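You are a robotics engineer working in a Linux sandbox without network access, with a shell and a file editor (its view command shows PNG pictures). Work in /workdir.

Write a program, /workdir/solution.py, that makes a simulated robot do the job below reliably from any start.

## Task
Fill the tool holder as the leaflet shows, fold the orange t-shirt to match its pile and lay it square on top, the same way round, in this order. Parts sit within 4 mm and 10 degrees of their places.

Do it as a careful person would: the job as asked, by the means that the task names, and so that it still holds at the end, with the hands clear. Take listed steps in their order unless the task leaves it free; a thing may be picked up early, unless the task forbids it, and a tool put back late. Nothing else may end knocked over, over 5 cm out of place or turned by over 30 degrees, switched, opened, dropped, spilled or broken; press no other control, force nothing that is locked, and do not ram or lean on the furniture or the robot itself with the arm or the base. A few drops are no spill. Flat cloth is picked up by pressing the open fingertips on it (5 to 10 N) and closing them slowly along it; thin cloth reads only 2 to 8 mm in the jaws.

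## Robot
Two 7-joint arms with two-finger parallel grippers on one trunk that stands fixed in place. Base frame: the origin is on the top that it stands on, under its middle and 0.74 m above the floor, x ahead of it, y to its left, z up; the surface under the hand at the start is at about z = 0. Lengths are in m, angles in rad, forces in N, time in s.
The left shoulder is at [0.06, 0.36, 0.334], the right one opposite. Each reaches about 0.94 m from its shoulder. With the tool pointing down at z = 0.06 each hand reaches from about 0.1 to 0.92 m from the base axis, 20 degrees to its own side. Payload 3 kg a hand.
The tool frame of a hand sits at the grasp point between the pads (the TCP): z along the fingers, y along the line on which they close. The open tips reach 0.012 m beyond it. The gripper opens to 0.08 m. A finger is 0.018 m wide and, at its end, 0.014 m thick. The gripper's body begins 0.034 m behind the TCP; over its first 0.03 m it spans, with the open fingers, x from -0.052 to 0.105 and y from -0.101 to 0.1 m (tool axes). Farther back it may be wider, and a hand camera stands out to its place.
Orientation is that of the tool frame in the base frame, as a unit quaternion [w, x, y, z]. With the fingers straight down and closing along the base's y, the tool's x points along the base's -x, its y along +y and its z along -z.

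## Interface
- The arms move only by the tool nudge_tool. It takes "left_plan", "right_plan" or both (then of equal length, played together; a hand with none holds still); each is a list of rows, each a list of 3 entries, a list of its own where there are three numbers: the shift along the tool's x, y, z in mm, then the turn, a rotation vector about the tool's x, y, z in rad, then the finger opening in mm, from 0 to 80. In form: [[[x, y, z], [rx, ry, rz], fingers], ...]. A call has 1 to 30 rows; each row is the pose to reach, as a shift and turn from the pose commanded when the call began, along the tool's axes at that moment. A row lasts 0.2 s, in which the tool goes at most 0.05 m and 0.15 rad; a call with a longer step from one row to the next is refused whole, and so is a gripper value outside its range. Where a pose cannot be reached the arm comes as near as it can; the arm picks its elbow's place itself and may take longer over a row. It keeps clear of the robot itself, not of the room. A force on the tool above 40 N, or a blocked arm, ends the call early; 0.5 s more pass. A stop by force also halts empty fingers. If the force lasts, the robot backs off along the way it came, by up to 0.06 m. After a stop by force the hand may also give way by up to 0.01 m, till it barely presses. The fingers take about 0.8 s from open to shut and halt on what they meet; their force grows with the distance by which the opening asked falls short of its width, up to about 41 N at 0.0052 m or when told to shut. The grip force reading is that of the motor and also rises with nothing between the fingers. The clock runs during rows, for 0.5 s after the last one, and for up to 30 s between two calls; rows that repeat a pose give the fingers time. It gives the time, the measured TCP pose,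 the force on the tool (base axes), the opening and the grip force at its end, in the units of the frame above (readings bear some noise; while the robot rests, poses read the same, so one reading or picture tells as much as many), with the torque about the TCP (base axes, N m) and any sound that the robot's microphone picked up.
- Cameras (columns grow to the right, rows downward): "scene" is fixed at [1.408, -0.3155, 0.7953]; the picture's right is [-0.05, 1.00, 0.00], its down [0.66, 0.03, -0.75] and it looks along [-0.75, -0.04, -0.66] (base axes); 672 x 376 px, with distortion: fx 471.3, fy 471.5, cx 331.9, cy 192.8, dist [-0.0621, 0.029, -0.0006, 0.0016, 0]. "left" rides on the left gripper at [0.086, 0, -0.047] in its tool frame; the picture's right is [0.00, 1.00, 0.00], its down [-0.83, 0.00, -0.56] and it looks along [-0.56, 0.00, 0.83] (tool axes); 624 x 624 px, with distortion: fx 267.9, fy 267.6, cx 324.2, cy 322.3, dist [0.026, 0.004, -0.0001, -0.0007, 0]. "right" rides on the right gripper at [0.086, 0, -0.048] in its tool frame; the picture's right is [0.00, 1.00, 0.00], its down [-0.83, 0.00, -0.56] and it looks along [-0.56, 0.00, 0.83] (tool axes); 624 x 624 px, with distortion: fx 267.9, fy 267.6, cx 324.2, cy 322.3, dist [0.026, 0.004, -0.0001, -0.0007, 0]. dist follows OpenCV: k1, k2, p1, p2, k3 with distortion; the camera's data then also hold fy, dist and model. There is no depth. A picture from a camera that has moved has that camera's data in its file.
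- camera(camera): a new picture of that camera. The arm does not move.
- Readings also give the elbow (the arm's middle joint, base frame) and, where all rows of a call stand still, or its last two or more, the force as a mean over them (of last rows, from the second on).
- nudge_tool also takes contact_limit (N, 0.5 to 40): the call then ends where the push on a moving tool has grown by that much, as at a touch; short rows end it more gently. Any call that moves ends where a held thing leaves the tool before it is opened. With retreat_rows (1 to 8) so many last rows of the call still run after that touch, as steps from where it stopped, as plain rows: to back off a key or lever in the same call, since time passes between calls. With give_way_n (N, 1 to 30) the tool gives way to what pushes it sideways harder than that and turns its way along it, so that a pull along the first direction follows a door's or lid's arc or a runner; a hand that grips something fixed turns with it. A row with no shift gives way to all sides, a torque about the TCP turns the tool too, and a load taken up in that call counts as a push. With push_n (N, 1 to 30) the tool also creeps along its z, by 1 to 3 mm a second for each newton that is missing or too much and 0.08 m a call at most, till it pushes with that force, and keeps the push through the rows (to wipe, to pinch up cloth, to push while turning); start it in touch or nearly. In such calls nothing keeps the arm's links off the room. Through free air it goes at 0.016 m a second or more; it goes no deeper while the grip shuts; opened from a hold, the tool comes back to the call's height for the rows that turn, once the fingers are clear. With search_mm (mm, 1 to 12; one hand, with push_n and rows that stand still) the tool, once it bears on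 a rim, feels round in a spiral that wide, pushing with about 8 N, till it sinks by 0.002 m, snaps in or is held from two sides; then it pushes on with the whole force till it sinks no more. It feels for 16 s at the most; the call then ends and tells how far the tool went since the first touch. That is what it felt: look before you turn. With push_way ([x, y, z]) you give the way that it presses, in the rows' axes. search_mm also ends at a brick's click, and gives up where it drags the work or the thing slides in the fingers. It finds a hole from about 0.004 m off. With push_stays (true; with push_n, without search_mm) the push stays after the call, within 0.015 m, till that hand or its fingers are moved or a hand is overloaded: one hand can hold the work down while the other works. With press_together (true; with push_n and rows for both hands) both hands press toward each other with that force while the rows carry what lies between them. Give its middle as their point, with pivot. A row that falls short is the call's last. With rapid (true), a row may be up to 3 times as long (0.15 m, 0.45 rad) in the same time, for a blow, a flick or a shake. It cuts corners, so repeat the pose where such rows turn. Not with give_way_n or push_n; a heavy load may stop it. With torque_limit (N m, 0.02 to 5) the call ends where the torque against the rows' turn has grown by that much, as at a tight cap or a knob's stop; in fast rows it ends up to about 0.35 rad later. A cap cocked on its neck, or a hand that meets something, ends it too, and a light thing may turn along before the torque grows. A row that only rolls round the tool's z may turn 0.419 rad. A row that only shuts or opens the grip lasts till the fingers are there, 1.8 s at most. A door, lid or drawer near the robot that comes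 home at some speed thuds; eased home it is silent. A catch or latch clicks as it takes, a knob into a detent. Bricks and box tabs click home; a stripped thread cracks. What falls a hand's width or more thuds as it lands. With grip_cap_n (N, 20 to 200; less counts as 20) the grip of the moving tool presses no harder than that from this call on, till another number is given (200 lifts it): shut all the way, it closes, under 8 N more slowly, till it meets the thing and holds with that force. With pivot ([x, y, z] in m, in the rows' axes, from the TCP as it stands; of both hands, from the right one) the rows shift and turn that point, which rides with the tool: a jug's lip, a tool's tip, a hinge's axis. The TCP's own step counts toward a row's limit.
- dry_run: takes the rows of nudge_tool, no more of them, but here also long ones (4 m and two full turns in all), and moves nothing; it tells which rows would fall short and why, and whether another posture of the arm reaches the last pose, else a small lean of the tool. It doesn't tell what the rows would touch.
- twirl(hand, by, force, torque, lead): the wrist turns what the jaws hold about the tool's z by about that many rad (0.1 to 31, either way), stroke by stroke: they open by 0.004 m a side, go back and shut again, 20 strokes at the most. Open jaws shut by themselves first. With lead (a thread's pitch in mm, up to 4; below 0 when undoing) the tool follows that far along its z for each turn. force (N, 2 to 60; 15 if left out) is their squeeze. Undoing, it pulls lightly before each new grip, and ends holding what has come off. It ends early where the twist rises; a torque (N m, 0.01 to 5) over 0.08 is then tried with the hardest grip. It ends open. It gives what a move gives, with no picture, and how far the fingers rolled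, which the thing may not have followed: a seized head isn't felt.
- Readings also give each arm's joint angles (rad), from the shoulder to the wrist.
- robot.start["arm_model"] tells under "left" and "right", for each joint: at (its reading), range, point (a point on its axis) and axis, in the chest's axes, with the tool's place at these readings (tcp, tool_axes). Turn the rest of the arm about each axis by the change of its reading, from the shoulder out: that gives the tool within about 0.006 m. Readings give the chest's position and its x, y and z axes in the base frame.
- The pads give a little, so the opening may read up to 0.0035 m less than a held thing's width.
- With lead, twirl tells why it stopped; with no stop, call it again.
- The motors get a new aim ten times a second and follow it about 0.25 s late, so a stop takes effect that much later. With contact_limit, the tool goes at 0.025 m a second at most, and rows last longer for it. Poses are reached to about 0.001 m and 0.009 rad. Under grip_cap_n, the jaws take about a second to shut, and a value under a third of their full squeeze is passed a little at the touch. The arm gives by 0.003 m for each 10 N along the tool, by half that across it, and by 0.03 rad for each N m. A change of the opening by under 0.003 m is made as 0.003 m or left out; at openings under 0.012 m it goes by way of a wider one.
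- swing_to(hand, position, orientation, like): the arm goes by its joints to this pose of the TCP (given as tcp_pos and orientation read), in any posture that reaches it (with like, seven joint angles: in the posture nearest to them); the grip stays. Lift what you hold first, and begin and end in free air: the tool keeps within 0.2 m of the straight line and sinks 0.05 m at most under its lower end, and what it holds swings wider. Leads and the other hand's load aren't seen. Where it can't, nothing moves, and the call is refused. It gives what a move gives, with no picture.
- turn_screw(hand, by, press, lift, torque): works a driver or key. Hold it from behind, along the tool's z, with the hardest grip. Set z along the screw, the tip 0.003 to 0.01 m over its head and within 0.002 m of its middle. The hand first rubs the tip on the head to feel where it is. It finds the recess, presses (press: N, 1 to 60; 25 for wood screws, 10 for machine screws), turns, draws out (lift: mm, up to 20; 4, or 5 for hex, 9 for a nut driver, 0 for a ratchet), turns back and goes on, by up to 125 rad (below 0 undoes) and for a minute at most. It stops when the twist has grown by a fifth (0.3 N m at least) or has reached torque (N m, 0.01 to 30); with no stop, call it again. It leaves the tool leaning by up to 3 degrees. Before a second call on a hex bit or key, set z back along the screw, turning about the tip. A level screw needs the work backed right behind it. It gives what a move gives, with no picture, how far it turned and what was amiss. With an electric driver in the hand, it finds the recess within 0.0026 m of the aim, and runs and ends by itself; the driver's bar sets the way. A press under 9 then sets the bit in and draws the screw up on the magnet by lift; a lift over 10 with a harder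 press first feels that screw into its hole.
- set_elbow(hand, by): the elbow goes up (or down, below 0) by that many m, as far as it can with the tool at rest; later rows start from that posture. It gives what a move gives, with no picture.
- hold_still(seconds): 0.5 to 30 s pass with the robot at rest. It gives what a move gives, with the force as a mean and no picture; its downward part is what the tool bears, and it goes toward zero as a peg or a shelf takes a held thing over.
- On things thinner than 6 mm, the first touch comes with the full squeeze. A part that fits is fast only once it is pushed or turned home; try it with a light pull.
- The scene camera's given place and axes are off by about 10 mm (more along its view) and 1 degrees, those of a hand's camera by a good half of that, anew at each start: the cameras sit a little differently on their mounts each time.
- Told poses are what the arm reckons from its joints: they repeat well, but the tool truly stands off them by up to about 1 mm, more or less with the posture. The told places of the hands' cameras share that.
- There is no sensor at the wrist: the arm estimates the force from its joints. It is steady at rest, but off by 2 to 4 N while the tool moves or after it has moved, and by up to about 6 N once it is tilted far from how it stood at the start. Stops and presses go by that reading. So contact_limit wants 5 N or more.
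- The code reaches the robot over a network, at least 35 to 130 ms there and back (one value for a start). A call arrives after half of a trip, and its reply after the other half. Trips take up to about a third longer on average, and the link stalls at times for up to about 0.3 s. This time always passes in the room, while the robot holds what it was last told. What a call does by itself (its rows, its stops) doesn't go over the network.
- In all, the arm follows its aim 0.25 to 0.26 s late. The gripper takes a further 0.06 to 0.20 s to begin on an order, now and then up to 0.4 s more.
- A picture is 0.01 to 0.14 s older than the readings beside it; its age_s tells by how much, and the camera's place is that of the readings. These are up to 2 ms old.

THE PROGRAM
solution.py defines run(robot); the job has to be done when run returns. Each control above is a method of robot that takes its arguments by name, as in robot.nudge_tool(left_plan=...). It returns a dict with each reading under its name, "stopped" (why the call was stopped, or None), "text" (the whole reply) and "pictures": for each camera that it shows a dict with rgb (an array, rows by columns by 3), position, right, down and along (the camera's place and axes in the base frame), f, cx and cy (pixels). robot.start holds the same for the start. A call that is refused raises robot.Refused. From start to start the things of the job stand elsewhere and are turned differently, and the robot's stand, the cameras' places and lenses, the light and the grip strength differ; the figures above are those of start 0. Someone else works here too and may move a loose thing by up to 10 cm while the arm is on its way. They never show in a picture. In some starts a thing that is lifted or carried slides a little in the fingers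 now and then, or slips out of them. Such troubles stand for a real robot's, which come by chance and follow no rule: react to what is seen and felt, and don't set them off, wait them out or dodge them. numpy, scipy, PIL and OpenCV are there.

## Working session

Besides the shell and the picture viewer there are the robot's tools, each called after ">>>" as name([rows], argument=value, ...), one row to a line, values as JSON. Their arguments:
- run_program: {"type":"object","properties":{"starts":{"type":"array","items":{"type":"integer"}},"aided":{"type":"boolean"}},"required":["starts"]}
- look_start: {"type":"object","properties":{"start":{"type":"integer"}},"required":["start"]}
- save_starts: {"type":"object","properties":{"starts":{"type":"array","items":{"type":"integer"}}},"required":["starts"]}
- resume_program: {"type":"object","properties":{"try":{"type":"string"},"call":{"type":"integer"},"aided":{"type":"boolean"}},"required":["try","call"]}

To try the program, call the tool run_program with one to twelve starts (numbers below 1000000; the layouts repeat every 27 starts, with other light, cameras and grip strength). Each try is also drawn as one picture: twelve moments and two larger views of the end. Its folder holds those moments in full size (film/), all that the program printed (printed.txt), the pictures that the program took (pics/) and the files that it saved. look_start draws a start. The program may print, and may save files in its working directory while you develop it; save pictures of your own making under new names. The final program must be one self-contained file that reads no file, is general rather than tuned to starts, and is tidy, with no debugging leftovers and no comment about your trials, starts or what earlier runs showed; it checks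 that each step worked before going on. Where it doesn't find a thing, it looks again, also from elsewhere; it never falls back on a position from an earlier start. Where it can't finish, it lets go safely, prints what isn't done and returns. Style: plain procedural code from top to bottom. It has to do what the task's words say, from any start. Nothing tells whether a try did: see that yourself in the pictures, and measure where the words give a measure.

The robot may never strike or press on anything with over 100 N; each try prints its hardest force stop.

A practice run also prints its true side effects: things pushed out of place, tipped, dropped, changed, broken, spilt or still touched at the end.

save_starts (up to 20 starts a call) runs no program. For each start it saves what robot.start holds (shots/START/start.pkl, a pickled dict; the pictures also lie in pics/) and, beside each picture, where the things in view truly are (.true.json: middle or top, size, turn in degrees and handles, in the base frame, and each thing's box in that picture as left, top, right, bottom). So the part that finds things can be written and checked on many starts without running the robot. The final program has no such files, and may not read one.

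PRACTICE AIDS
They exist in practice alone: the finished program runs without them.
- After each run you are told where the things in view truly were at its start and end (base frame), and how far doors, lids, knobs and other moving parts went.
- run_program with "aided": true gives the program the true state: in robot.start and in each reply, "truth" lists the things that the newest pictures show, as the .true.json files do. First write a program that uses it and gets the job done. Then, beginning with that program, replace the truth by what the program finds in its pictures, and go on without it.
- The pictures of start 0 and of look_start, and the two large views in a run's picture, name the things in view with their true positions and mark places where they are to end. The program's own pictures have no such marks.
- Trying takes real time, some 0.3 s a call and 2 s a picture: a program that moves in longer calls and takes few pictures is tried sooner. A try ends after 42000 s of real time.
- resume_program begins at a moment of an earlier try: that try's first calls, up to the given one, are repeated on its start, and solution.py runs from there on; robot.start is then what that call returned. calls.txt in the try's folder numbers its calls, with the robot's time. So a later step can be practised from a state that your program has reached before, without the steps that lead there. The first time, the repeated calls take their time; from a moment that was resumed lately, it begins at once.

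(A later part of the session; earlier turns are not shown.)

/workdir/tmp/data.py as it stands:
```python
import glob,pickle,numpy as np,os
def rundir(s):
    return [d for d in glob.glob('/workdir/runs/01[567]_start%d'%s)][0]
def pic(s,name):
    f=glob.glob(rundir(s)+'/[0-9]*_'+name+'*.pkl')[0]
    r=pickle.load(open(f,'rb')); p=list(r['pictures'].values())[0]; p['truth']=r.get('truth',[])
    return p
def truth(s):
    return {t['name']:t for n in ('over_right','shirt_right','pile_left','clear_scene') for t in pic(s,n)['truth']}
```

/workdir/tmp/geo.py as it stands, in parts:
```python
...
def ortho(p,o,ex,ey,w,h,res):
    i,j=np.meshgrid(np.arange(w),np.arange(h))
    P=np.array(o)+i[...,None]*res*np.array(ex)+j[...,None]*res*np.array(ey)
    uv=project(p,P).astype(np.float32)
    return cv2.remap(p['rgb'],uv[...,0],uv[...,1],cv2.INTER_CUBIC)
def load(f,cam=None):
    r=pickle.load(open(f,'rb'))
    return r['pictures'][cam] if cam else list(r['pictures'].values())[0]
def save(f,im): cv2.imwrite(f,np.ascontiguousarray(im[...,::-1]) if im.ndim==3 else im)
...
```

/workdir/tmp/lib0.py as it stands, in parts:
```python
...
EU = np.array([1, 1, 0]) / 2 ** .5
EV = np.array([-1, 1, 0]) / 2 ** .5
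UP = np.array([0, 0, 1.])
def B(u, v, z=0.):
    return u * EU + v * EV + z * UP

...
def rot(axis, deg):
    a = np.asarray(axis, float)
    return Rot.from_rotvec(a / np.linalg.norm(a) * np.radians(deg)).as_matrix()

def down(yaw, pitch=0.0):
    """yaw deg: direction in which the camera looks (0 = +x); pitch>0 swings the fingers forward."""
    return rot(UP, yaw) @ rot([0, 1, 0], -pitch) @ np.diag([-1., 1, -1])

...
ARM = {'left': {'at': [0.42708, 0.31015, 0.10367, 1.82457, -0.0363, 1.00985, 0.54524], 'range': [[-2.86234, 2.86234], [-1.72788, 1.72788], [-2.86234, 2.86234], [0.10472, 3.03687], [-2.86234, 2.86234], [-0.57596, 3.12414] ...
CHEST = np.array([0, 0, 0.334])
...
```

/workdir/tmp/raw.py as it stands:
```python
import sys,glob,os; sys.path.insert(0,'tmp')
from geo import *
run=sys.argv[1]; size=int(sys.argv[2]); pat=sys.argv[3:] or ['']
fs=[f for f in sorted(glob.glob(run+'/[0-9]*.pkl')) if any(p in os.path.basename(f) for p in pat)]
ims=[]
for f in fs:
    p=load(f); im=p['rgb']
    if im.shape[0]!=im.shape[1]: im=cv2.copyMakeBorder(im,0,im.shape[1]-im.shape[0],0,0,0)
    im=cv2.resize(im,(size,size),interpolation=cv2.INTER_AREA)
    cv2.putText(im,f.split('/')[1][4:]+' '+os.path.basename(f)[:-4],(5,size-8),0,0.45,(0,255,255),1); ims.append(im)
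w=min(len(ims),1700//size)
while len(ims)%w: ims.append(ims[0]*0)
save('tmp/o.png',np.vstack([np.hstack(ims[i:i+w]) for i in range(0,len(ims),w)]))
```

View /workdir/start0/pics/000_scene.png

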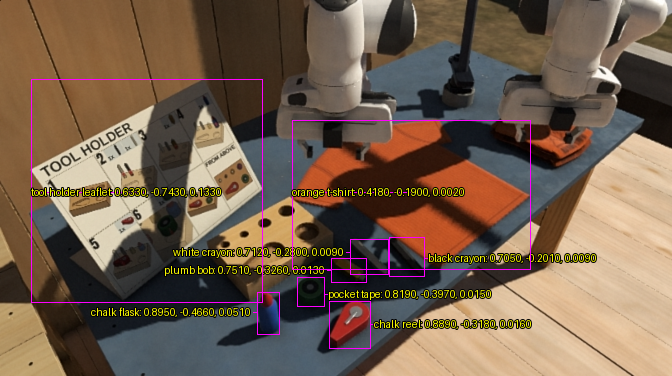

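```bash
cd /workdir; for r in 007 008 009 010 011 012; do echo "=== $r"; head -3 runs/${r}_start2/calls.txt | cut -c1-150; sed -n '/^def run/,$p' runs/${r}_start2/solution.py; done
```

```text
=== 007
1 3.0 s nudge_tool
2 8.6 s nudge_tool
3 10.8 s nudge_tool
def run(robot):
    note(robot.start)
    vc = -0.43
    RL = down(45); RR = down(45, -25)
    go(robot, {'left': [(B(0.405, -0.256, 0.1), RL, 40), (B(0.405, -0.256, 0.03),)]})
    go(robot, {'right': [(B(0.2, -0.45, 0.2), RR, 40), (B(0.1, -0.25, 0.08),), (B(0.052, -0.172, 0.05),), (B(0.052, -0.172, 0.03),)]})
    show('above')
    pinch(robot, ['left', 'right'])
    snap(robot, 'left', 'pinch'); snap(robot, 'right', 'pinch')
    go(robot, {h: [(pose(h)[0] + UP * 0.04 - EV * 0.01,)] for h in ('left', 'right')}, step=0.01)
    show('lift')
    snap(robot, 'left', 'lift'); snap(robot, 'right', 'lift'); snap(robot, 'scene', 'lift')
    shirt_truth()
=== 008
1 3.0 s nudge_tool
2 8.6 s nudge_tool
3 10.8 s nudge_tool
def run(robot):
    note(robot.start)
    S['grip'] = {'left': 0, 'right': 0}
    vf = -0.412 + 0.1075
    paths = {}
    for h, d in (('left', 0.048), ('right', 0.132)):
        p, R = pose(h)
        u = p @ EU
        a0 = np.arctan2(p[2] - 0.014, p @ EV - vf)
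        paths[h] = [(B(u, vf + d * np.cos(a), 0.024 + 0.75 * d * np.sin(a)), R, 0) for a in np.linspace(a0, np.pi, 14)[1:]]
    play(robot, {h: p[:6] for h, p in paths.items()})
    show('mid'); snap(robot, 'scene', 'mid'); shirt_truth()
    play(robot, {h: p[6:] for h, p in paths.items()})
    show('end'); snap(robot, 'scene', 'end'); snap(robot, 'left', 'end');  shirt_truth()
    play(robot, {h: [(pose(h)[0] + UP * z - EV * y, pose(h)[1], w) for z, y, w in ((0, 0, 15), (0, 0.003, 30), (0.003, 0.008, 40), (0.01, 0.012, 40), (0.03, 0.015, 40), (0.06, 0.015, 40))] for h in paths})
    go(robot, {'left': [(B(0.38, -0.3, 0.3), down(-45, -10))], 'right': [(B(0.15, -0.48, 0.3), down(0, -34))]}, step=0.045, turn=0.14)
    snap(robot, 'scene', 'done'); snap(robot, 'left', 'top'); snap(robot, 'right', 'top'); shirt_truth()
=== 009
1 3.0 s nudge_tool
2 8.6 s nudge_tool
3 10.8 s nudge_tool
def run(robot):
    note(robot.start)
    S['grip'] = {'left': 0, 'right': 0}
    P = {h: pose(h) for h in H2}
    def at(h, dv, z): return B(P[h][0] @ EU, P[h][0] @ EV + dv, z)
    Z = {'left': 0.0165, 'right': 0.0185}
    go(robot, {h: [(at(h, 0, Z[h]),)] for h in H2}, step=0.004)
    show('pressed')
    go(robot, {h: [(at(h, 0.07, Z[h]),)] for h in H2}, step=0.012)
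    show('slid'); snap(robot, 'scene', 'slid'); shirt_truth()
    play(robot, {h: [(at(h, 0.07 - y, Z[h] + z), P[h][1], w) for z, y, w in ((0.008, 0, 0), (0.008, 0, 15), (0.008, 0.008, 25), (0.008, 0.02, 25), (0.008, 0.035, 25), (0.01, 0.05, 25), (0.03, 0.06, 40), (0.06, 0.06, 40))] for h in H2})
    go(robot, {'left': [(B(0.38, -0.4, 0.25), down(0, -10))], 'right': [(B(0.15, -0.48, 0.25), down(0, -34))]}, step=0.045, turn=0.14)
    snap(robot, 'right', 'top'); t = shirt_truth()
    c = np.array(t['own_corners']); c[:, 2] = 0
    vc = np.dot(t['neck'], EV)
    hem = c[1] - EU * 0.015; tip = c[2] + EU * 0.016 + EV * 0.004
    go(robot, {'left': [(hem + UP * 0.08, down(45))], 'right': [(tip + UP * 0.08, down(45, -10))]}, step=0.045, turn=0.14)
    grab(robot, {'left': (hem, -EV, down(45), 0.024), 'right': (tip, -EV, down(45, -10), 0.024)}, z={'left': 0.0125, 'right': 0.0135})
    snap(robot, 'left', 'pinch'); snap(robot, 'right', 'pinch'); shirt_truth()
    vf = vc - 0.105
    paths = {}
    for h in H2:
        p, R = pose(h)
        u = p @ EU; d = vf - p @ EV
        paths[h] = [(B(u, vf - d * np.cos(a), 0.024 + 0.75 * d * np.sin(a)), R if h == 'left' else down(45, -10 - 20 * min(1, a / 2)), 0) for a in np.linspace(0, np.pi, 14)]
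        e, R, _ = paths[h][-1]
        paths[h] += [(e + EV * y + UP * z, R, w) for z, y, w in ((0, 0, 0), (0.002, 0, 15), (0.002, 0.008, 25), (0.002, 0.02, 25), (0.002, 0.035, 25), (0.004, 0.05, 25), (0.03, 0.06, 40), (0.06, 0.06, 40))]
    play(robot, paths)
    show('folded')
    go(robot, {'left': [(B(0.38, -0.25, 0.3), down(-45, -10))], 'right': [(B(0.15, -0.48, 0.3), down(0, -34))]}, step=0.045, turn=0.14)
    snap(robot, 'scene', 'done'); snap(robot, 'left', 'top'); snap(robot, 'right', 'top'); shirt_truth()
=== 010
1 3.0 s nudge_tool
2 8.6 s nudge_tool
3 10.8 s nudge_tool
def run(robot):
    note(robot.start)
    S['grip'] = {'left': 40, 'right': 40}
    vc = -0.345
    R = {'left': down(-45, 8), 'right': down(135, 8)}
    V = {'left': vc + 0.075, 'right': vc - 0.075}
    go(robot, {'right': [(B(0.35, -0.5, 0.2), down(60)), (B(0.41, -0.45, 0.1), R['right'])]}, step=0.045, turn=0.14)
    grab(robot, {h: (B(0.419, V[h]), EU, R[h], 0.026) for h in H2}, w=36, z=0.015)
    snap(robot, 'left', 'pinch'); snap(robot, 'right', 'pinch'); shirt_truth()
    u0 = 0.393; s = 0.09
    go(robot, {h: [(B(u0 + 0.005, V[h], 0.028),), (B(u0 + s, V[h], 0.03),)] for h in H2}, step=0.02)
    show('pulled'); snap(robot, 'scene', 'pulled'); shirt_truth()
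    u1 = -0.066 + s + 0.026
    m, d = (u0 + s + u1) / 2, (u0 + s - u1) / 2
    paths = {h: [(B(m + d * np.cos(a), V[h], 0.03 + 0.005 * a / np.pi + 0.62 * d * np.sin(a)), R[h], 0) for a in np.linspace(0, np.pi, 22)[1:]] for h in H2}
    play(robot, {h: p[:12] for h, p in paths.items()})
    snap(robot, 'scene', 'mid'); shirt_truth()
    play(robot, {h: p[12:] for h, p in paths.items()})
    show('end'); snap(robot, 'scene', 'end'); shirt_truth()
    play(robot, {h: [(B(u1 - y, V[h], 0.035 + z), R[h], w) for z, y, w in ((0, 0, 0), (0.002, 0, 15), (0.002, 0.008, 25), (0.002, 0.02, 25), (0.002, 0.035, 25), (0.004, 0.05, 25), (0.03, 0.05, 40), (0.06, 0.03, 40))] for h in H2})
    go(robot, {'left': [(B(0.15, -0.25, 0.15),), (B(0.25, -0.27, 0.3), down(-45, -10))], 'right': [(B(0.15, -0.5, 0.15), down(90)), (B(0.2, -0.55, 0.25), down(45, -34))]}, step=0.045, turn=0.14)
    snap(robot, 'scene', 'done'); snap(robot, 'left', 'top'); snap(robot, 'right', 'top'); shirt_truth()
=== 011
1 2.5 s nudge_tool
2 3.3 s nudge_tool
3 6.2 s swing_to
def run(robot):
    note(robot.start)
    vc = -0.345
    go(robot, {'left': [(B(0.45, -0.27, 0.2), down(-45, 8))]})
    for name, R, like, dv in (('A', down(135, 8), [0.6, 0.8, 0, 1.7, 0, 0.7, -1.8], 0), ('B', down(135, 8), [1.2, 0.9, -0.7, 1.7, 0.5, 0.7, -1.8], 0), ('C', down(-45, -15), [0.6, 0.8, 0, 1.7, 0, 0.7, 1.3], 0),
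                          ('D', rot(EV, 15) @ down(135, 8), [0.6, 0.8, 0, 1.7, 0, 0.7, -1.8], 0), ('E', down(135, 8), [0.2, 0.9, 0.7, 1.7, -0.5, 0.7, -1.8], 0)):
        go(robot, {'left': [(B(0.45, -0.25, 0.2),)]})
        swing(robot, 'right', B(0.45, -0.44 + dv, 0.15), R, like)
        el(name, 'right')
        for u, z in ((0.45, 0.08), (0.36, 0.15), (0.27, 0.17), (0.18, 0.15), (0.12, 0.11), (0.08, 0.06), (0.05, 0.05)):
            go(robot, {'left': [(B(u, -0.27 + dv, z),)], 'right': [(B(u, -0.42 + dv, z),)]})
            el(name, 'right')
        go(robot, {'left': [(B(0.25, -0.22, 0.2),)]})
        go(robot, {'right': [(B(0.25, -0.5, 0.2),)]})
=== 012
1 3.0 s nudge_tool
2 8.6 s nudge_tool
3 10.8 s nudge_tool
def run(robot):
    note(robot.start)
    S['grip'] = {'left': 40, 'right': 40}
    vc = -0.345
    R = {'left': down(-45, 8), 'right': down(135, 8)}
    V = {'left': vc + 0.078, 'right': vc - 0.078}
    swing(robot, 'left', B(0.41, -0.25, 0.12), R['left'], [0.6, 0.5, 0, 2.4, 0, 0.1, -0.2])
    swing(robot, 'right', B(0.41, -0.44, 0.12), R['right'], [0.6, 0.8, 0, 1.7, 0, 0.7, -1.8])
    grab(robot, {h: (B(0.419, V[h]), EU, R[h], 0.028) for h in H2}, w=38, z=0.0145)
    u0 = 0.391; s = 0.10
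    go(robot, {h: [(B(u0 + 0.005, V[h], 0.028),), (B(u0 + s, V[h], 0.03),)] for h in H2}, step=0.02)
    u1 = -0.066 + s + 0.028
    m, d = (u0 + s + u1) / 2, (u0 + s - u1) / 2
    paths = {h: [(B(m + d * np.cos(a), V[h], 0.03 + 0.005 * a / np.pi + 0.62 * d * np.sin(a)), rot(EV, 15 * min(1, a / 2)) @ R[h], 0) for a in np.linspace(0, np.pi, 22)[1:]] for h in H2}
    play(robot, {h: p[:14] for h, p in paths.items()})
    snap(robot, 'left', 'mid'); snap(robot, 'right', 'mid'); t = shirt_truth()
    dv = np.dot(t['neck'], EV) - vc; du = np.dot(t['neck'], EU) - 0.004 + 0.028 - u1
    print('correct', du, dv)
    play(robot, {h: [(q + B(du, dv) * min(1, (i + 1) / 4), Rq, w) for i, (q, Rq, w) in enumerate(p[14:])] for h, p in paths.items()})
    show('end'); snap(robot, 'scene', 'end'); shirt_truth()
    play(robot, {h: [(B(u1 + du - y, V[h] + dv, 0.035 + z), paths[h][-1][1], w) for z, y, w in ((0, 0, 0), (0.002, 0, 15), (0.002, 0.005, 25), (0.002, 0.015, 25), (0.002, 0.025, 25), (0.01, 0.03, 25), (0.03, 0.03, 40), (0.06, 0.01, 40))] for h in H2})
    go(robot, {'left': [(B(0.15, -0.22, 0.15),), (B(0.25, -0.27, 0.3), down(-45, -10))], 'right': [(B(0.15, -0.5, 0.15), down(90)), (B(0.2, -0.55, 0.25), down(45, -34))]}, step=0.045, turn=0.14)
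    snap(robot, 'scene', 'done'); snap(robot, 'left', 'top'); snap(robot, 'right', 'top'); shirt_truth()
```

```bash
cd /workdir; ls runs/016_start2/; python3 tmp/raw.py runs/016_start2 560 over holder-45 holder45 tools far; python3 - <<'E'
import sys; sys.path.insert(0,'tmp')
from data import *
for k,t in truth(2).items(): print(t)
E
```

```text
00_pile_left.pkl
01_over_right.pkl
02_clear_scene.pkl
03_holder-45_right.pkl
04_holder45_right.pkl
05_holder135_right.pkl
06_tools135_right.pkl
07_tools45_right.pkl
08_far_right.pkl
09_shirt_right.pkl
10_pile_right.pkl
calls.txt
film
film.png
pics
printed.txt
solution.py
{'name': 'chalk reel', 'centre': [0.88, -0.347, 0.016], 'size': [0.098, 0.052, 0.032], 'yaw': 143.0, 'tilt': 0, 'foot_top_z': [0.0, 0.032]}
{'name': 'pocket tape', 'centre': [0.802, -0.402, 0.015], 'size': [0.052, 0.052, 0.03], 'yaw': 140.0, 'tilt': 0, 'foot_top_z': [0.0, 0.03]}
{'name': 'plumb bob', 'centre': [0.751, -0.324, 0.013], 'size': [0.029, 0.025, 0.089], 'yaw': 132.0, 'tilt': 90, 'foot_top_z': [0.0, 0.025]}
{'name': 'white crayon', 'centre': [0.741, -0.263, 0.009], 'size': [0.02, 0.017, 0.112], 'yaw': 135.0, 'tilt': 90, 'foot_top_z': [0.0, 0.017]}
{'name': 'black crayon', 'centre': [0.661, -0.269, 0.009], 'size': [0.02, 0.017, 0.112], 'yaw': 133.0, 'tilt': 90, 'foot_top_z': [0.0, 0.017]}
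{'name': 'chalk flask', 'centre': [0.9, -0.477, 0.051], 'size': [0.036, 0.036, 0.102], 'yaw': 157.0, 'tilt': 0, 'foot_top_z': [0.0, 0.102]}
{'name': 'orange t-shirt', 'centre': [0.418, -0.19, 0.002], 'corners': [[0.473, 0.122, 0.002], [0.134, -0.086, 0.003], [0.522, -0.474, 0.003], [0.73, -0.136, 0.003]], 'top_z': 0.007, 'own_corners': [[0.473, 0.122, 0.002], [0.73, -0.136, 0.003], [0.522, -0.474, 0.003], [0.134, -0.086, 0.003]], 'lies_open': 1.0, 'neck': [0.259, -0.349, 0.002]}
{'name': 'tool holder leaflet', 'centre': [0.52, -0.769, 0.133], 'size': [0.42, 0.193, 0.265], 'yaw': 137.0, 'tilt': 0, 'foot_top_z': [0.0, 0.265]}
{'name': 'folded orange t-shirt', 'centre': [0.166, 0.167, 0.01], 'size': [0.215, 0.244, 0.021], 'yaw': 127.0, 'tilt': 0, 'foot_top_z': [-0.002, 0.022]}
```

View /workdir/tmp/o.png

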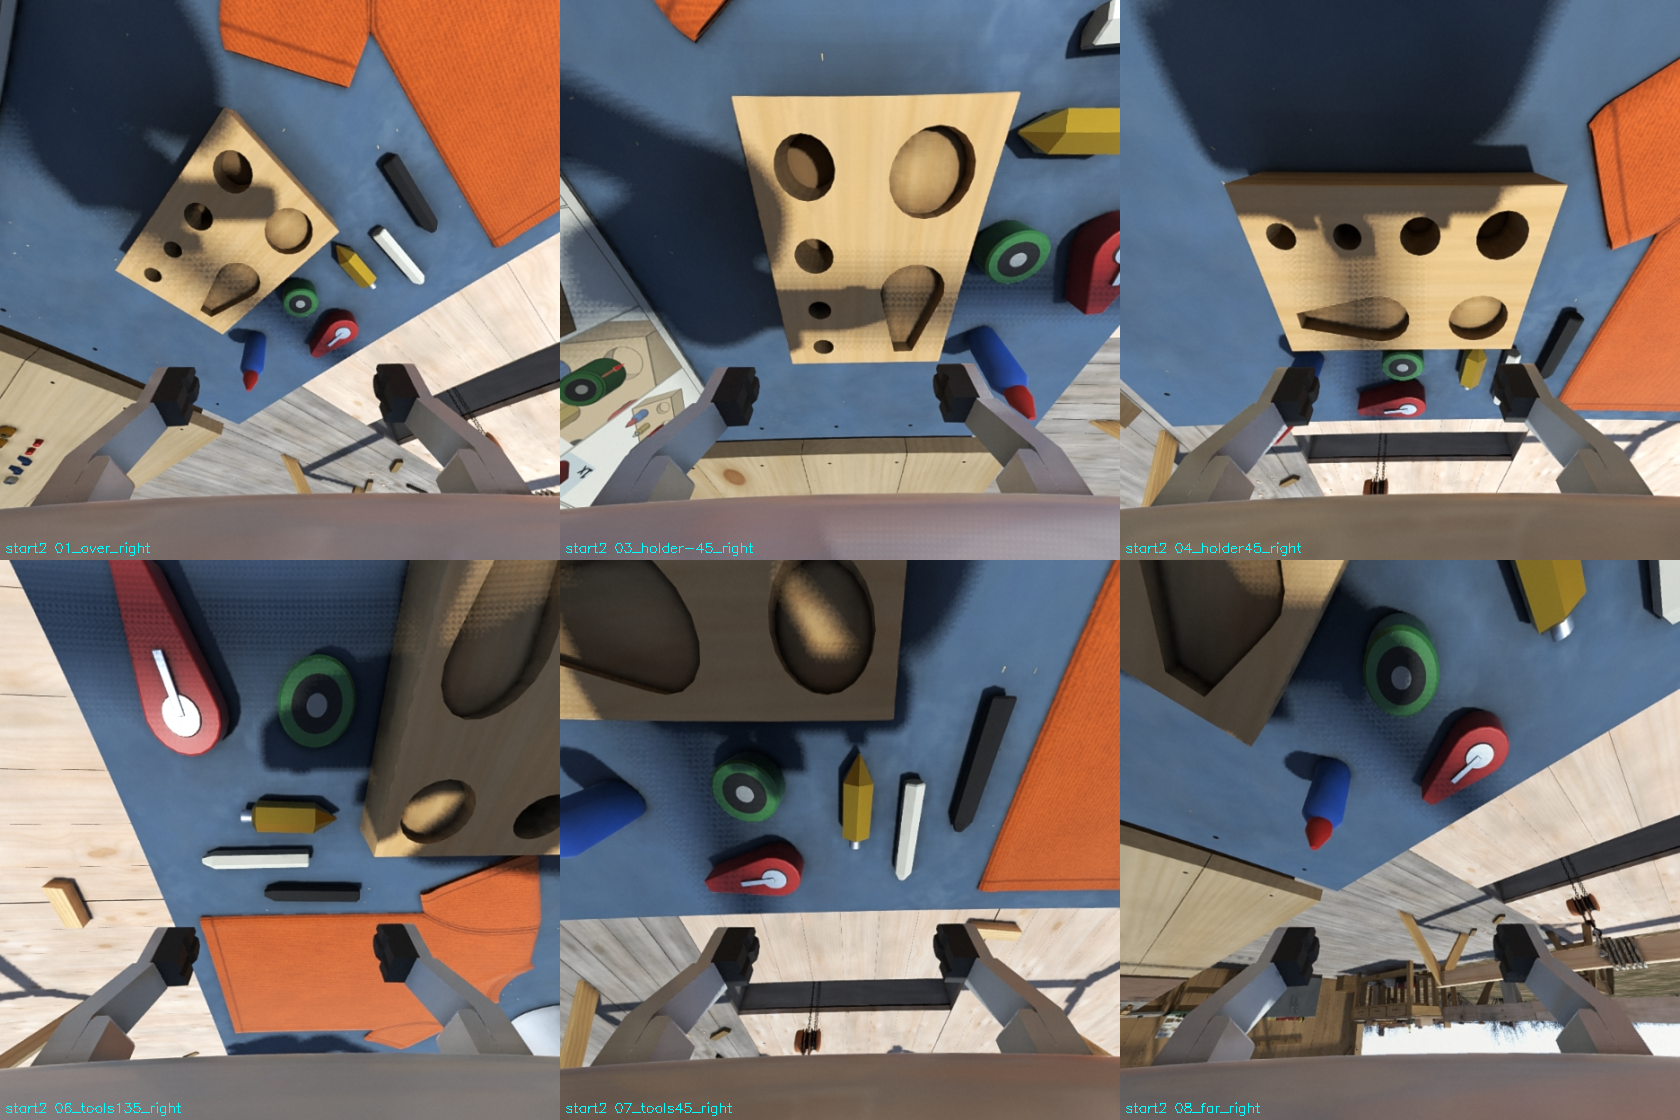

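```bash
cd /workdir; python3 - <<'E'
import sys; sys.path.insert(0,'tmp')
from data import *; from geo import *
ims=[]
for s in range(0,26):
    p=pic(s,'clear_scene'); t=truth(s)['tool holder leaflet']
    c=np.array(t['centre']); a=np.radians(t['yaw']); ex=np.array([np.cos(a),np.sin(a),0]); n=np.array([np.sin(a),-np.cos(a),0])
    if n[0]<0: n=-n; ex=-ex
    up=np.array([0,0,1.])*0.85-n*0.52; up/=np.linalg.norm(up)
    if ex[1]<0: ex=-ex
    im=ortho(p,c-ex*0.23+up*0.18,ex,-up,420,330,0.0011)
    cv2.putText(im,str(s),(5,20),0,0.6,(255,255,0),2)
    ims.append(im)
ims=ims[:16]
save('tmp/o.png',np.vstack([np.hstack(ims[i:i+4]) for i in range(0,16,4)]))
E
```

```text
(no output)
```

View /workdir/tmp/o.png

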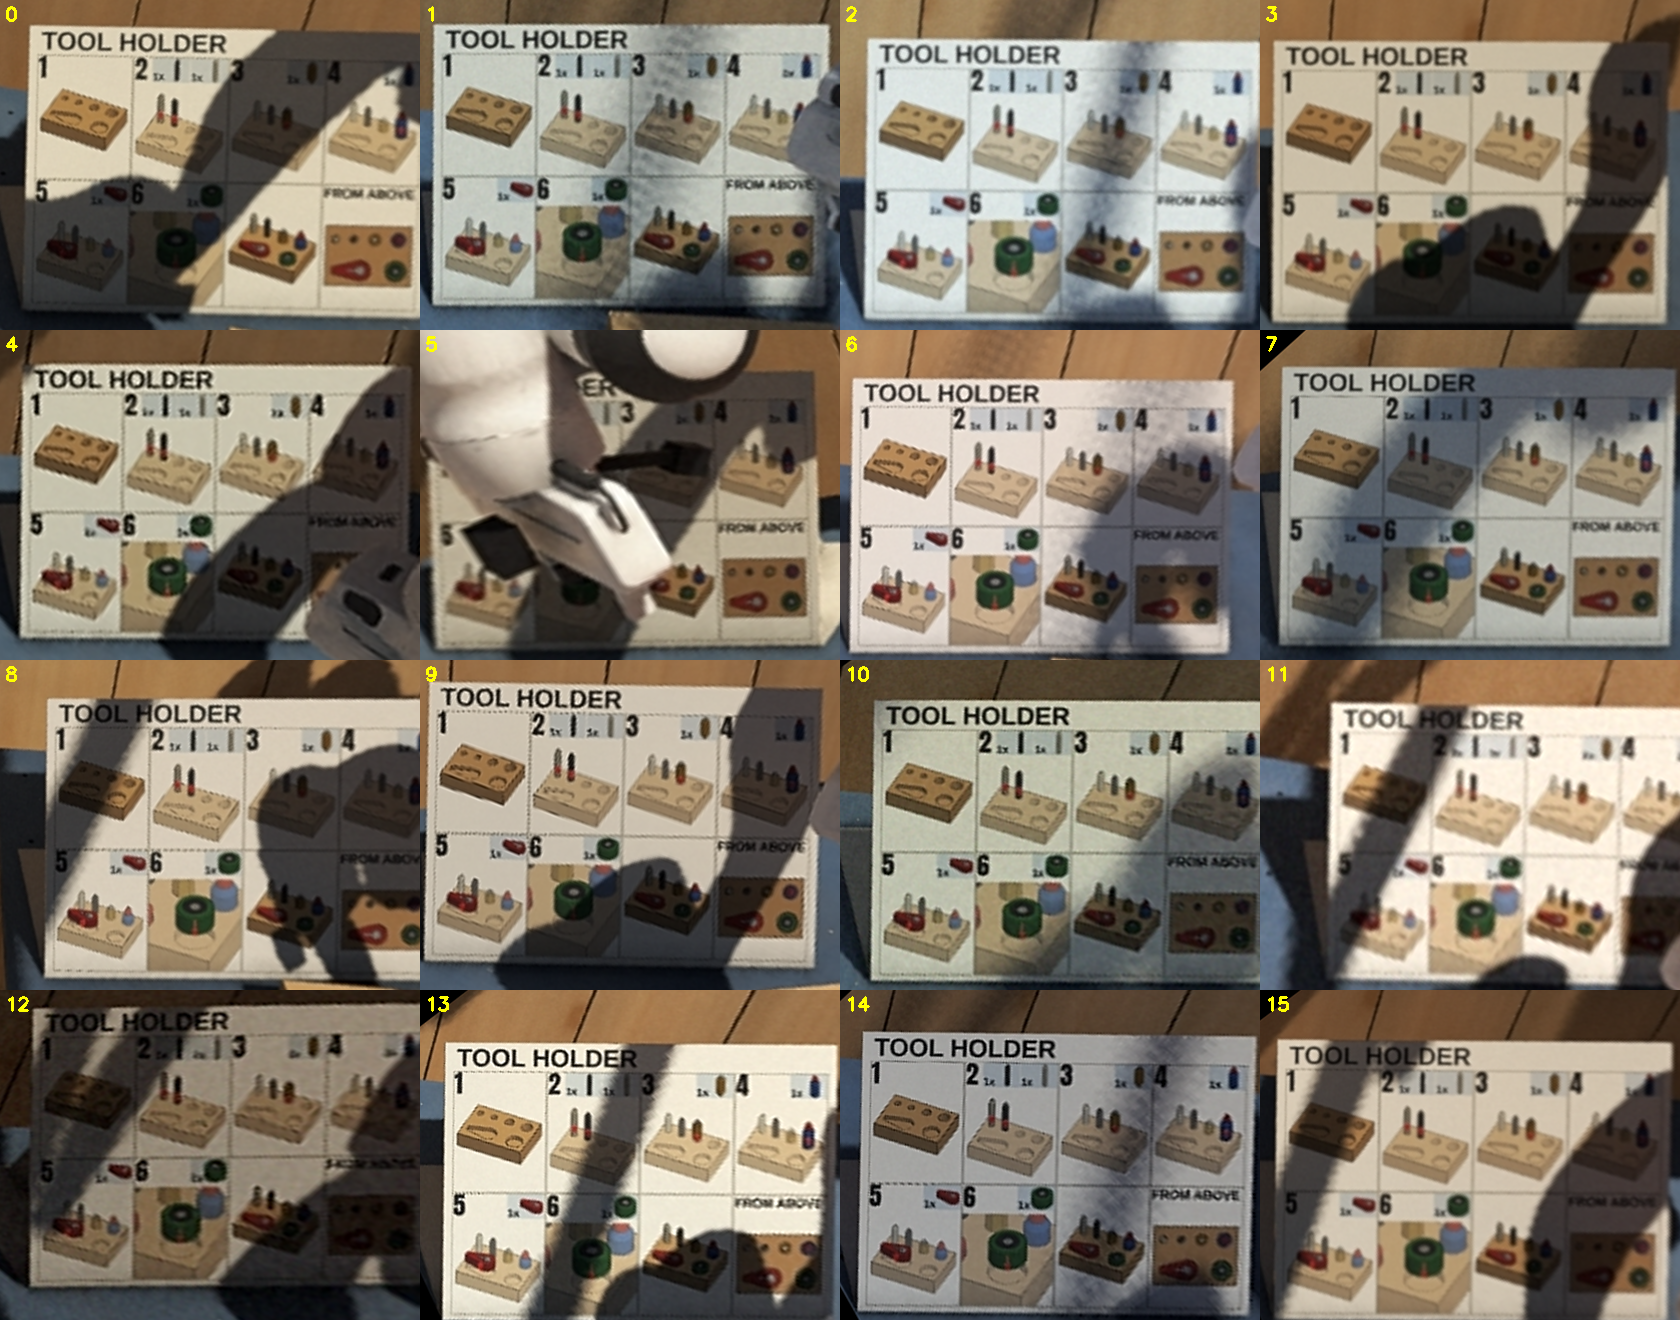

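```bash
cd /workdir; python3 - <<'E'
import sys; sys.path.insert(0,'tmp')
from data import *; from geo import *
import pickle
M=pickle.load(open('tmp/mounts.pkl','rb'))
for s in range(26):
    T=truth(s); out='%2d '%s
    for n in ('white crayon','black crayon','plumb bob','chalk flask','chalk reel','pocket tape'):
        t=T[n]; c=np.array(t['centre']); out+='| %s %.3f %.3f %4d '%(n.split()[0 if 'cray' in n else 1][:2],c@EU,c@EV,t['yaw']-135)
    t=T['tool holder leaflet']; c=np.array(t['centre']); out+='| lf %.3f %.3f %4d'%(c@EU,c@EV,t['yaw']-135)
    print(out)
E
cat shots/0/pics/000_scene.true.json | head -c 1500; cat start0/pics/000_scene.json
```

```text
 0 | wh 0.305 -0.701   -5 | bl 0.356 -0.641  -12 | bo 0.301 -0.762    9 | fl 0.303 -0.962  -17 | re 0.404 -0.853   11 | ta 0.298 -0.860   19 | lf -0.078 -0.973   14
 1 | wh 0.303 -0.710   -1 | bl 0.272 -0.668   -7 | bo 0.318 -0.764   -1 | fl 0.289 -0.964  -13 | re 0.403 -0.899  -14 | ta 0.291 -0.868   11 | lf -0.076 -0.931    4
 2 | wh 0.338 -0.710    0 | bl 0.277 -0.658   -2 | bo 0.302 -0.760   -3 | fl 0.299 -0.974   22 | re 0.377 -0.868    8 | ta 0.283 -0.851    5 | lf -0.176 -0.911    2
 3 | wh 0.351 -0.709   -5 | bl 0.213 -0.699   -2 | bo 0.323 -0.763  -10 | fl 0.261 -0.965  -29 | re 0.385 -0.853    3 | ta 0.285 -0.882   12 | lf -0.126 -0.945   -4
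 4 | wh 0.303 -0.706    2 | bl 0.324 -0.645  -12 | bo 0.329 -0.766    8 | fl 0.273 -0.974   22 | re 0.387 -0.909    4 | ta 0.303 -0.865  -23 | lf -0.181 -0.856    7
 5 | wh 0.309 -0.699    2 | bl 0.240 -0.658    0 | bo 0.314 -0.761    3 | fl 0.316 -0.920   -6 | re 0.392 -0.868   12 | ta 0.299 -0.849    9 | lf -0.158 -0.894  -17
 6 | wh 0.346 -0.701    0 | bl 0.299 -0.657   -1 | bo 0.351 -0.773  -10 | fl 0.320 -0.978   -1 | re 0.436 -0.906   -9 | ta 0.331 -0.863   -9 | lf -0.025 -0.959    6
 7 | wh 0.245 -0.717  -12 | bl 0.223 -0.639   -6 | bo 0.299 -0.783   -2 | fl 0.341 -0.935   36 | re 0.402 -0.841  -16 | ta 0.316 -0.853   -7 | lf -0.180 -0.849  -10
 8 | wh 0.252 -0.707  -11 | bl 0.353 -0.634   -8 | bo 0.310 -0.764   -8 | fl 0.302 -0.968   16 | re 0.403 -0.847   -7 | ta 0.310 -0.849   21 | lf -0.056 -0.991    5
 9 | wh 0.268 -0.702   -4 | bl 0.305 -0.639    4 | bo 0.295 -0.779   -6 | fl 0.286 -0.967   16 | re 0.392 -0.833   -5 | ta 0.290 -0.865    9 | lf -0.117 -0.919   -8
10 | wh 0.339 -0.713   -5 | bl 0.269 -0.653   20 | bo 0.293 -0.767    3 | fl 0.230 -0.995    3 | re 0.404 -0.813    9 | ta 0.306 -0.878  -17 | lf -0.204 -0.844    6
11 | wh 0.322 -0.709   -3 | bl 0.233 -0.650  -19 | bo 0.349 -0.762    5 | fl 0.277 -0.964   -5 | re 0.378 -0.894  -12 | ta 0.292 -0.837    6 | lf -0.158 -0.929   12
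12 | wh 0.260 -0.706   -8 | bl 0.354 -0.653    4 | bo 0.293 -0.757   -1 | fl 0.317 -0.960   -5 | re 0.404 -0.838   12 | ta 0.305 -0.889  -21 | lf -0.175 -0.832    7
13 | wh 0.315 -0.709   -7 | bl 0.206 -0.647  -12 | bo 0.293 -0.760   -8 | fl 0.276 -0.914   -6 | re 0.387 -0.868   18 | ta 0.288 -0.830  -12 | lf -0.112 -0.947    8
14 | wh 0.334 -0.709    6 | bl 0.343 -0.655   11 | bo 0.300 -0.767  -15 | fl 0.272 -0.926    2 | re 0.387 -0.899    4 | ta 0.290 -0.864    6 | lf -0.075 -0.986    6
15 | wh 0.317 -0.711   -7 | bl 0.239 -0.639   -8 | bo 0.298 -0.762   -4 | fl 0.310 -0.918  -20 | re 0.402 -0.873  -15 | ta 0.312 -0.828    5 | lf -0.107 -0.872    4
16 | wh 0.260 -0.716   -1 | bl 0.279 -0.638   -5 | bo 0.303 -0.775   -2 | fl 0.306 -0.919   -3 | re 0.401 -0.882   -5 | ta 0.321 -0.853   -5 | lf -0.134 -0.938   -2
17 | wh 0.351 -0.627    0 | bl 0.292 -0.705  -24 | bo 0.300 -0.776  -14 | fl 0.295 -0.934   21 | re 0.387 -0.889    0 | ta 0.287 -0.854  -11 | lf -0.101 -0.930   -4
18 | wh 0.304 -0.737    6 | bl 0.342 -0.654  -28 | bo 0.296 -0.786    0 | fl 0.325 -0.958   -7 | re 0.406 -0.860  -10 | ta 0.292 -0.872    6 | lf -0.123 -0.983    1
19 | wh 0.360 -0.708    9 | bl 0.230 -0.658  -17 | bo 0.294 -0.775    5 | fl 0.316 -0.941   25 | re 0.397 -0.822    8 | ta 0.292 -0.866    8 | lf -0.136 -0.957   -1
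20 | wh 0.297 -0.718    7 | bl 0.267 -0.659    7 | bo 0.301 -0.768    1 | fl 0.276 -0.957   -2 | re 0.397 -0.875  -11 | ta 0.291 -0.882    1 | lf -0.163 -0.922    5
21 | wh 0.266 -0.707   -3 | bl 0.343 -0.654   14 | bo 0.300 -0.774    0 | fl 0.322 -0.955   12 | re 0.411 -0.889   -4 | ta 0.308 -0.879   -8 | lf -0.117 -0.993    5
22 | wh 0.360 -0.706   -8 | bl 0.402 -0.651   12 | bo 0.352 -0.781   -1 | fl 0.354 -0.951   -7 | re 0.432 -0.868   -6 | ta 0.333 -0.866   -1 | lf -0.081 -0.872    4
23 | wh 0.276 -0.709    4 | bl 0.348 -0.646   -3 | bo 0.303 -0.756   -1 | fl 0.279 -0.923   12 | re 0.397 -0.895    8 | ta 0.289 -0.834    2 | lf -0.127 -0.923    1
24 | wh 0.310 -0.709    4 | bl 0.307 -0.643   17 | bo 0.309 -0.757    3 | fl 0.293 -0.928    4 | re 0.388 -0.903  -22 | ta 0.289 -0.837   23 | lf -0.087 -0.971   -1
25 | wh 0.276 -0.712   -4 | bl 0.313 -0.653  -16 | bo 0.310 -0.765   -5 | fl 0.295 -0.960   23 | re 0.402 -0.857    4 | ta 0.319 -0.876    6 | lf -0.130 -0.973    6
{"time_s": 0.0, "things": [{"name": "chalk reel", "centre": [0.889, -0.318, 0.016], "size": [0.098, 0.052, 0.032], "yaw": 146.0, "tilt": 0, "foot_top_z": [0.0, 0.032], "box": [329, 301, 370, 348]}, {"name": "pocket tape", "centre": [0.819, -0.397, 0.015], "size": [0.052, 0.052, 0.03], "yaw": 154.0, "tilt": 0, "foot_top_z": [0.0, 0.03], "box": [297, 277, 324, 306]}, {"name": "plumb bob", "centre": [0.751, -0.326, 0.013], "size": [0.029, 0.025, 0.089], "yaw": 144.0, "tilt": 90, "foot_top_z": [0.0, 0.025], "box": [331, 258, 366, 282]}, {"name": "white crayon", "centre": [0.712, -0.28, 0.009], "size": [0.02, 0.017, 0.112], "yaw": 130.0, "tilt": 90, "foot_top_z": [0.0, 0.017], "box": [350, 239, 388, 274]}, {"name": "black crayon", "centre": [0.705, -0.201, 0.009], "size": [0.02, 0.017, 0.112], "yaw": 123.0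, "tilt": 90, "foot_top_z": [0.0, 0.017], "box": [389, 237, 424, 276]}, {"name": "chalk flask", "centre": [0.895, -0.466, 0.051], "size": [0.036, 0.036, 0.102], "yaw": 118.0, "tilt": 0, "foot_top_z": [0.0, 0.102], "box": [257, 292, 279, 334]}, {"name": "orange t-shirt", "centre": [0.418, -0.19, 0.002], "corners": [[0.473, 0.122, 0.002], [0.134, -0.086, 0.003], [0.522, -0.474, 0.003], [0.73, -0.136, 0.003]], "top_z": 0.007, "own_corners": [[0.473, 0.122, 0.002], [0.73, -0.136, 0.003], [0.522, -0.474, 0.003], [0.134, -0.086, 0.003]], "lies_open": 1.0, "neck": [0.26, -0.349, 0.002], "box": [292, 120, 530, 269]}, {"name": "tool holder leaflet", "centre": [0.633, -0.743, 0.133], "size{"position": [1.408, -0.3155, 0.7953], "right": [-0.0503, 0.9987, 0.0], "down": [0.6569, 0.0331, -0.7532], "along": [-0.7523, -0.0379, -0.6577], "f": 471.3, "cx": 331.9, "cy": 192.8, "fy": 471.5, "dist": [-0.0621, 0.029, -0.0006, 0.0016, 0], "model": "radial", "age_s": 0.061}
```

```bash
cd /workdir; cat > tmp/arm.py <<'E'
import numpy as np, cv2, sys
sys.path.insert(0,'/workdir/tmp')
from lib0 import ARM, CHEST, rot, down, B, EU, EV, UP
from scipy.spatial.transform import Rotation as Rot

def chain(hand, q):
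    """Tool place, tool axes, joint points and joint axes for a stack of postures."""
    m = ARM[hand]
    R, t, points, axes = np.tile(np.eye(3), (len(q), 1, 1)), np.tile(CHEST, (len(q), 1)), [], []
    for p, a, d in zip(np.array(m['point']), np.array(m['axis']), (q - m['at']).T):
        a = a / np.linalg.norm(a)
        points.append(R @ p + t)
        axes.append(R @ a)
        R = R @ Rot.from_rotvec(d[:, None] * a).as_matrix()
        t = points[-1] - R @ p
    return R @ np.array(m['tcp']) + t, R @ np.array(m['tool_axes']).T, np.stack(points, 1), np.stack(axes, 1)

def limits(hand):
    lo, hi = np.array(ARM[hand]['range']).T
    lo[3] = 0.45
    return lo, hi

def strain(hand, q):
    lo, hi = limits(hand)
    room = np.minimum(q - lo, hi - q)
    return (np.maximum(0.4 - room, 0) ** 2).sum(-1) * 10 + 0.15 * q[..., 2] ** 2 + 0.02 * q[..., 4] ** 2

def solve(hand, p, R, q, rounds=60):
    lo, hi = limits(hand)
    for k in range(rounds):
        P, Q, points, axes = chain(hand, q)
        e = np.c_[p - P, 0.3 * Rot.from_matrix(R @ Q.transpose(0, 2, 1)).as_rotvec()]
        J = np.concatenate([np.cross(axes, P[:, None] - points), 0.3 * axes], 2)
        ease = np.stack([strain(hand, q - d) - strain(hand, q + d) for d in np.eye(7) * 0.01], 1) * 4 * (k < rounds - 12)
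        free = np.clip(np.minimum(q - lo, hi - q) / 0.15, 0.02, 1)
        W = J * free[..., None]
        ease *= free
        dq = ease + (W @ np.linalg.solve(J.transpose(0, 2, 1) @ W + 2e-4 * np.eye(6), (e - (ease[:, None] @ J)[:, 0])[..., None]))[..., 0]
        q = np.clip(q + dq * np.minimum(1, 0.3 / (abs(dq).max(1, keepdims=True) + 1e-9)), lo + 0.02, hi - 0.02)
    return q, np.linalg.norm(e, axis=1)

def postures(hand, poses):
    p, R = np.array([k[0] for k in poses]), np.array([k[1] for k in poses])
    d = p - 0.21 * R[:, :, 2] - ARM[hand]['point'][0]
    bearing = ARM[hand]['axis'][0][2] * np.arctan2(d[:, 1], d[:, 0])
    seeds = np.array([[-s * .7, 0.6, s, 1.7, -s * .6, 0.9, q7] for s in (0, -0.8, 0.8) for q7 in (-0.8, -2.9, 1.3)])
    q0 = seeds + bearing[:, None, None] * np.eye(7)[0]
    q, e = solve(hand, p.repeat(len(seeds), 0), R.repeat(len(seeds), 0), q0.reshape(-1, 7))
    cost = (strain(hand, q) + 1e3 * np.maximum(e - 5e-4, 0)).reshape(len(p), -1)
    i = cost.argmin(1)
    return q.reshape(len(p), -1, 7)[np.arange(len(p)), i], cost.min(1)
E
python3 - <<'E'
import sys,time; sys.path.insert(0,'tmp')
from arm import *; from data import *
np.set_printoptions(precision=2,suppress=True,linewidth=200)
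t0=time.time()
for n,off in (('white crayon',0.02),('black crayon',0.02),('plumb bob',0.022)):
  for lean in (10,18):
    P=[]
    for s in range(26):
        t=truth(s)[n]; a=t['yaw']-90; d=rot(UP,a)[:,0]
        P.append((np.array(t['centre'])+d*off+UP*0.006,down(a+180,lean)))
    q,c=postures('right',P)
    print(n,lean,c); print('  q3',q[:,2]); print('  q7',q[:,6]); print('  q4',q[:,3])
print(time.time()-t0)
for v in (-0.935,-0.888,-0.835):
  for yaw in (-60,-45,-30,-15):
    q,c=postures('right',[(B(0.11,v,z),down(yaw+180,-72)) for z in (0.092,0.16)])
    print(v,yaw,q[0],c)
E
```

```text
white crayon 10 [0.08 0.13 0.17 0.11 0.16 0.15 0.16 0.05 0.05 0.09 0.11 0.12 0.06 0.08 0.29 0.08 0.13 0.06 0.37 0.51 0.29 0.1  0.08 0.18 0.21 0.1 ]
  q3 [0.65 0.8  0.87 0.74 0.87 0.85 0.85 0.51 0.5  0.66 0.73 0.76 0.57 0.62 1.02 0.63 0.8  0.56 1.05 0.99 1.04 0.71 0.63 0.92 0.95 0.7 ]
  q7 [-3.28 -3.29 -3.31 -3.29 -3.3  -3.29 -3.3  -3.27 -3.26 -3.27 -3.29 -3.28 -3.27 -3.27 -3.35 -3.28 -3.28 -3.27 -3.38 -3.43 -3.35 -3.28 -3.28 -3.3  -3.32 -3.28]
  q4 [1.46 1.44 1.27 1.19 1.46 1.45 1.26 1.65 1.66 1.61 1.24 1.35 1.63 1.39 1.3  1.37 1.6  1.48 1.35 1.18 1.44 1.6  1.15 1.56 1.41 1.55]
white crayon 18 [0.09 0.15 0.22 0.16 0.18 0.17 0.2  0.05 0.05 0.09 0.15 0.14 0.07 0.09 0.36 0.09 0.13 0.07 0.44 0.69 0.32 0.1  0.13 0.19 0.24 0.1 ]
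  q3 [0.67 0.82 0.9  0.79 0.89 0.87 0.88 0.51 0.5  0.67 0.79 0.8  0.57 0.65 0.97 0.67 0.8  0.58 1.01 0.92 1.03 0.71 0.7  0.92 0.96 0.71]
  q7 [-3.28 -3.3  -3.34 -3.32 -3.31 -3.31 -3.33 -3.27 -3.27 -3.28 -3.31 -3.3  -3.27 -3.28 -3.39 -3.29 -3.29 -3.27 -3.41 -3.48 -3.36 -3.28 -3.31 -3.31 -3.33 -3.28]
  q4 [1.3  1.29 1.08 0.96 1.32 1.31 1.07 1.52 1.53 1.48 1.03 1.18 1.5  1.21 1.15 1.19 1.47 1.32 1.21 1.   1.32 1.48 0.88 1.44 1.27 1.41]
black crayon 10 [0.02 0.05 0.06 0.1  0.02 0.08 0.07 0.04 0.03 0.09 0.16 0.01 0.12 0.02 0.23 0.03 0.04 0.01 0.   0.01 0.13 0.29 0.42 0.06 0.27 0.01]
  q3 [ 0.29  0.49  0.58  0.71  0.3   0.62  0.6   0.44  0.37  0.68 -0.94  0.21  0.78  0.35  0.98  0.4   0.45  0.17  0.03  0.27  0.81  1.04  0.97  0.54 -1.12  0.23]
  q7 [-3.26 -3.26 -3.27 -3.27 -3.26 -3.27 -3.27 -3.26 -3.26 -3.27  1.71 -3.25 -3.29 -3.26 -3.32 -3.26 -3.26 -3.25 -3.2  -3.26 -3.28 -3.35 -3.41 -3.27  1.75 -3.26]
  q4 [1.42 1.7  1.71 1.81 1.56 1.84 1.63 1.95 1.46 1.65 1.79 1.9  1.39 1.99 1.44 1.9  1.76 1.51 1.45 1.88 1.74 1.45 1.14 1.44 1.64 1.58]
black crayon 18 [0.02 0.05 0.06 0.1  0.02 0.07 0.07 0.04 0.03 0.09 0.24 0.01 0.15 0.02 0.25 0.03 0.04 0.01 0.   0.01 0.13 0.32 0.64 0.06 0.28 0.01]
  q3 [ 0.3   0.48  0.57  0.69  0.3   0.61  0.61  0.43  0.39  0.68 -1.12  0.19  0.81  0.34  0.98  0.39  0.44  0.17  0.02  0.25  0.8   1.03  0.88  0.56  1.02  0.23]
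  q7 [-3.26 -3.27 -3.27 -3.28 -3.26 -3.27 -3.27 -3.26 -3.26 -3.28  1.73 -3.25 -3.3  -3.26 -3.34 -3.26 -3.26 -3.25 -3.19 -3.26 -3.29 -3.36 -3.47 -3.27 -3.34 -3.26]
  q4 [1.23 1.57 1.59 1.71 1.4  1.74 1.5  1.84 1.28 1.53 1.7  1.77 1.23 1.88 1.31 1.79 1.64 1.33 1.25 1.76 1.64 1.33 0.93 1.27 1.54 1.42]
plumb bob 10 [0.64 0.34 0.23 0.14 0.94 0.47 0.39 0.38 0.15 0.22 0.44 0.88 0.25 0.13 0.07 0.21 0.33 0.1  0.48 0.62 0.39 0.39 1.07 0.26 0.42 0.21]
  q3 [-1.08  0.97  0.96  0.79  1.    1.01  0.7   0.98  0.84  0.94  1.04  0.94  0.99  0.8   0.6   0.93  0.98  0.68  0.99  1.04  1.01  1.    0.81  0.99  1.02  0.93]
  q7 [ 1.88 -3.38 -3.33 -3.3  -3.52 -3.42 -3.4  -3.39 -3.3  -3.33 -3.4  -3.51 -3.33 -3.29 -3.28 -3.32 -3.37 -3.29 -3.42 -3.45 -3.39 -3.39 -3.53 -3.34 -3.4  -3.33]
  q4 [1.29 1.14 1.23 1.08 1.1  1.19 0.78 1.15 1.17 1.18 1.27 0.98 1.29 1.27 1.21 1.24 1.17 1.15 1.16 1.24 1.22 1.2  0.76 1.25 1.23 1.16]
plumb bob 18 [ 0.85  0.54  0.31  0.3   1.23  0.64 14.84  0.57  0.24  0.33  0.55  1.83  0.31  0.17  0.1   0.28  0.5   0.15  0.68  0.76  0.53  0.54 19.3   0.35  0.55  0.34]
  q3 [1.01 0.88 0.92 0.71 0.92 0.94 0.   0.9  0.83 0.88 0.98 0.77 0.96 0.85 0.67 0.92 0.9  0.75 0.92 0.98 0.94 0.93 0.32 0.94 0.96 0.86]
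  q7 [-3.5  -3.44 -3.37 -3.38 -3.57 -3.46 -3.59 -3.45 -3.35 -3.39 -3.44 -3.61 -3.37 -3.31 -3.3  -3.36 -3.43 -3.32 -3.47 -3.49 -3.44 -3.44 -3.63 -3.38 -3.44 -3.39]
  q4 [1.14 0.93 1.05 0.81 0.91 1.01 0.47 0.95 0.94 0.98 1.11 0.68 1.13 1.08 0.97 1.06 0.97 0.9  0.97 1.09 1.04 1.02 0.47 1.08 1.06 0.95]
0.821253776550293
-0.935 -60 [-0.11  0.78 -0.07  1.78 -1.98  0.9  -0.54] [0.08 0.08]
-0.935 -45 [-0.24  0.73  0.01  1.84 -2.38  0.81 -0.4 ] [0.11 0.11]
-0.935 -30 [ 0.08  0.77 -0.38  1.84 -2.78  0.63  0.06] [1.16 1.  ]
-0.935 -15 [-0.91  0.85  0.59  1.85  2.84  0.65 -0.39] [59.02 40.31]
-0.888 -60 [-0.09  0.7  -0.03  1.93 -1.98  0.97 -0.48] [0.08 0.08]
-0.888 -45 [-0.21  0.65  0.03  2.   -2.36  0.89 -0.37] [0.11 0.11]
-0.888 -30 [ 0.23  0.71 -0.47  2.   -2.73  0.69  0.1 ] [0.92 0.83]
-0.888 -15 [-1.4   1.22  1.06  2.02  2.84  0.72 -1.01] [68.98 56.87]
-0.835 -60 [-0.05  0.62  0.    2.08 -1.96  1.05 -0.43] [0.08 0.07]
-0.835 -45 [-0.16  0.58  0.05  2.16 -2.33  0.97 -0.33] [0.11 0.1 ]
-0.835 -30 [ 0.4   0.65 -0.55  2.16 -2.68  0.75  0.12] [0.64 0.6 ]
-0.835 -15 [ 1.13  1.52 -1.17  2.18 -2.84  0.77  1.38] [61.68 69.07]
```

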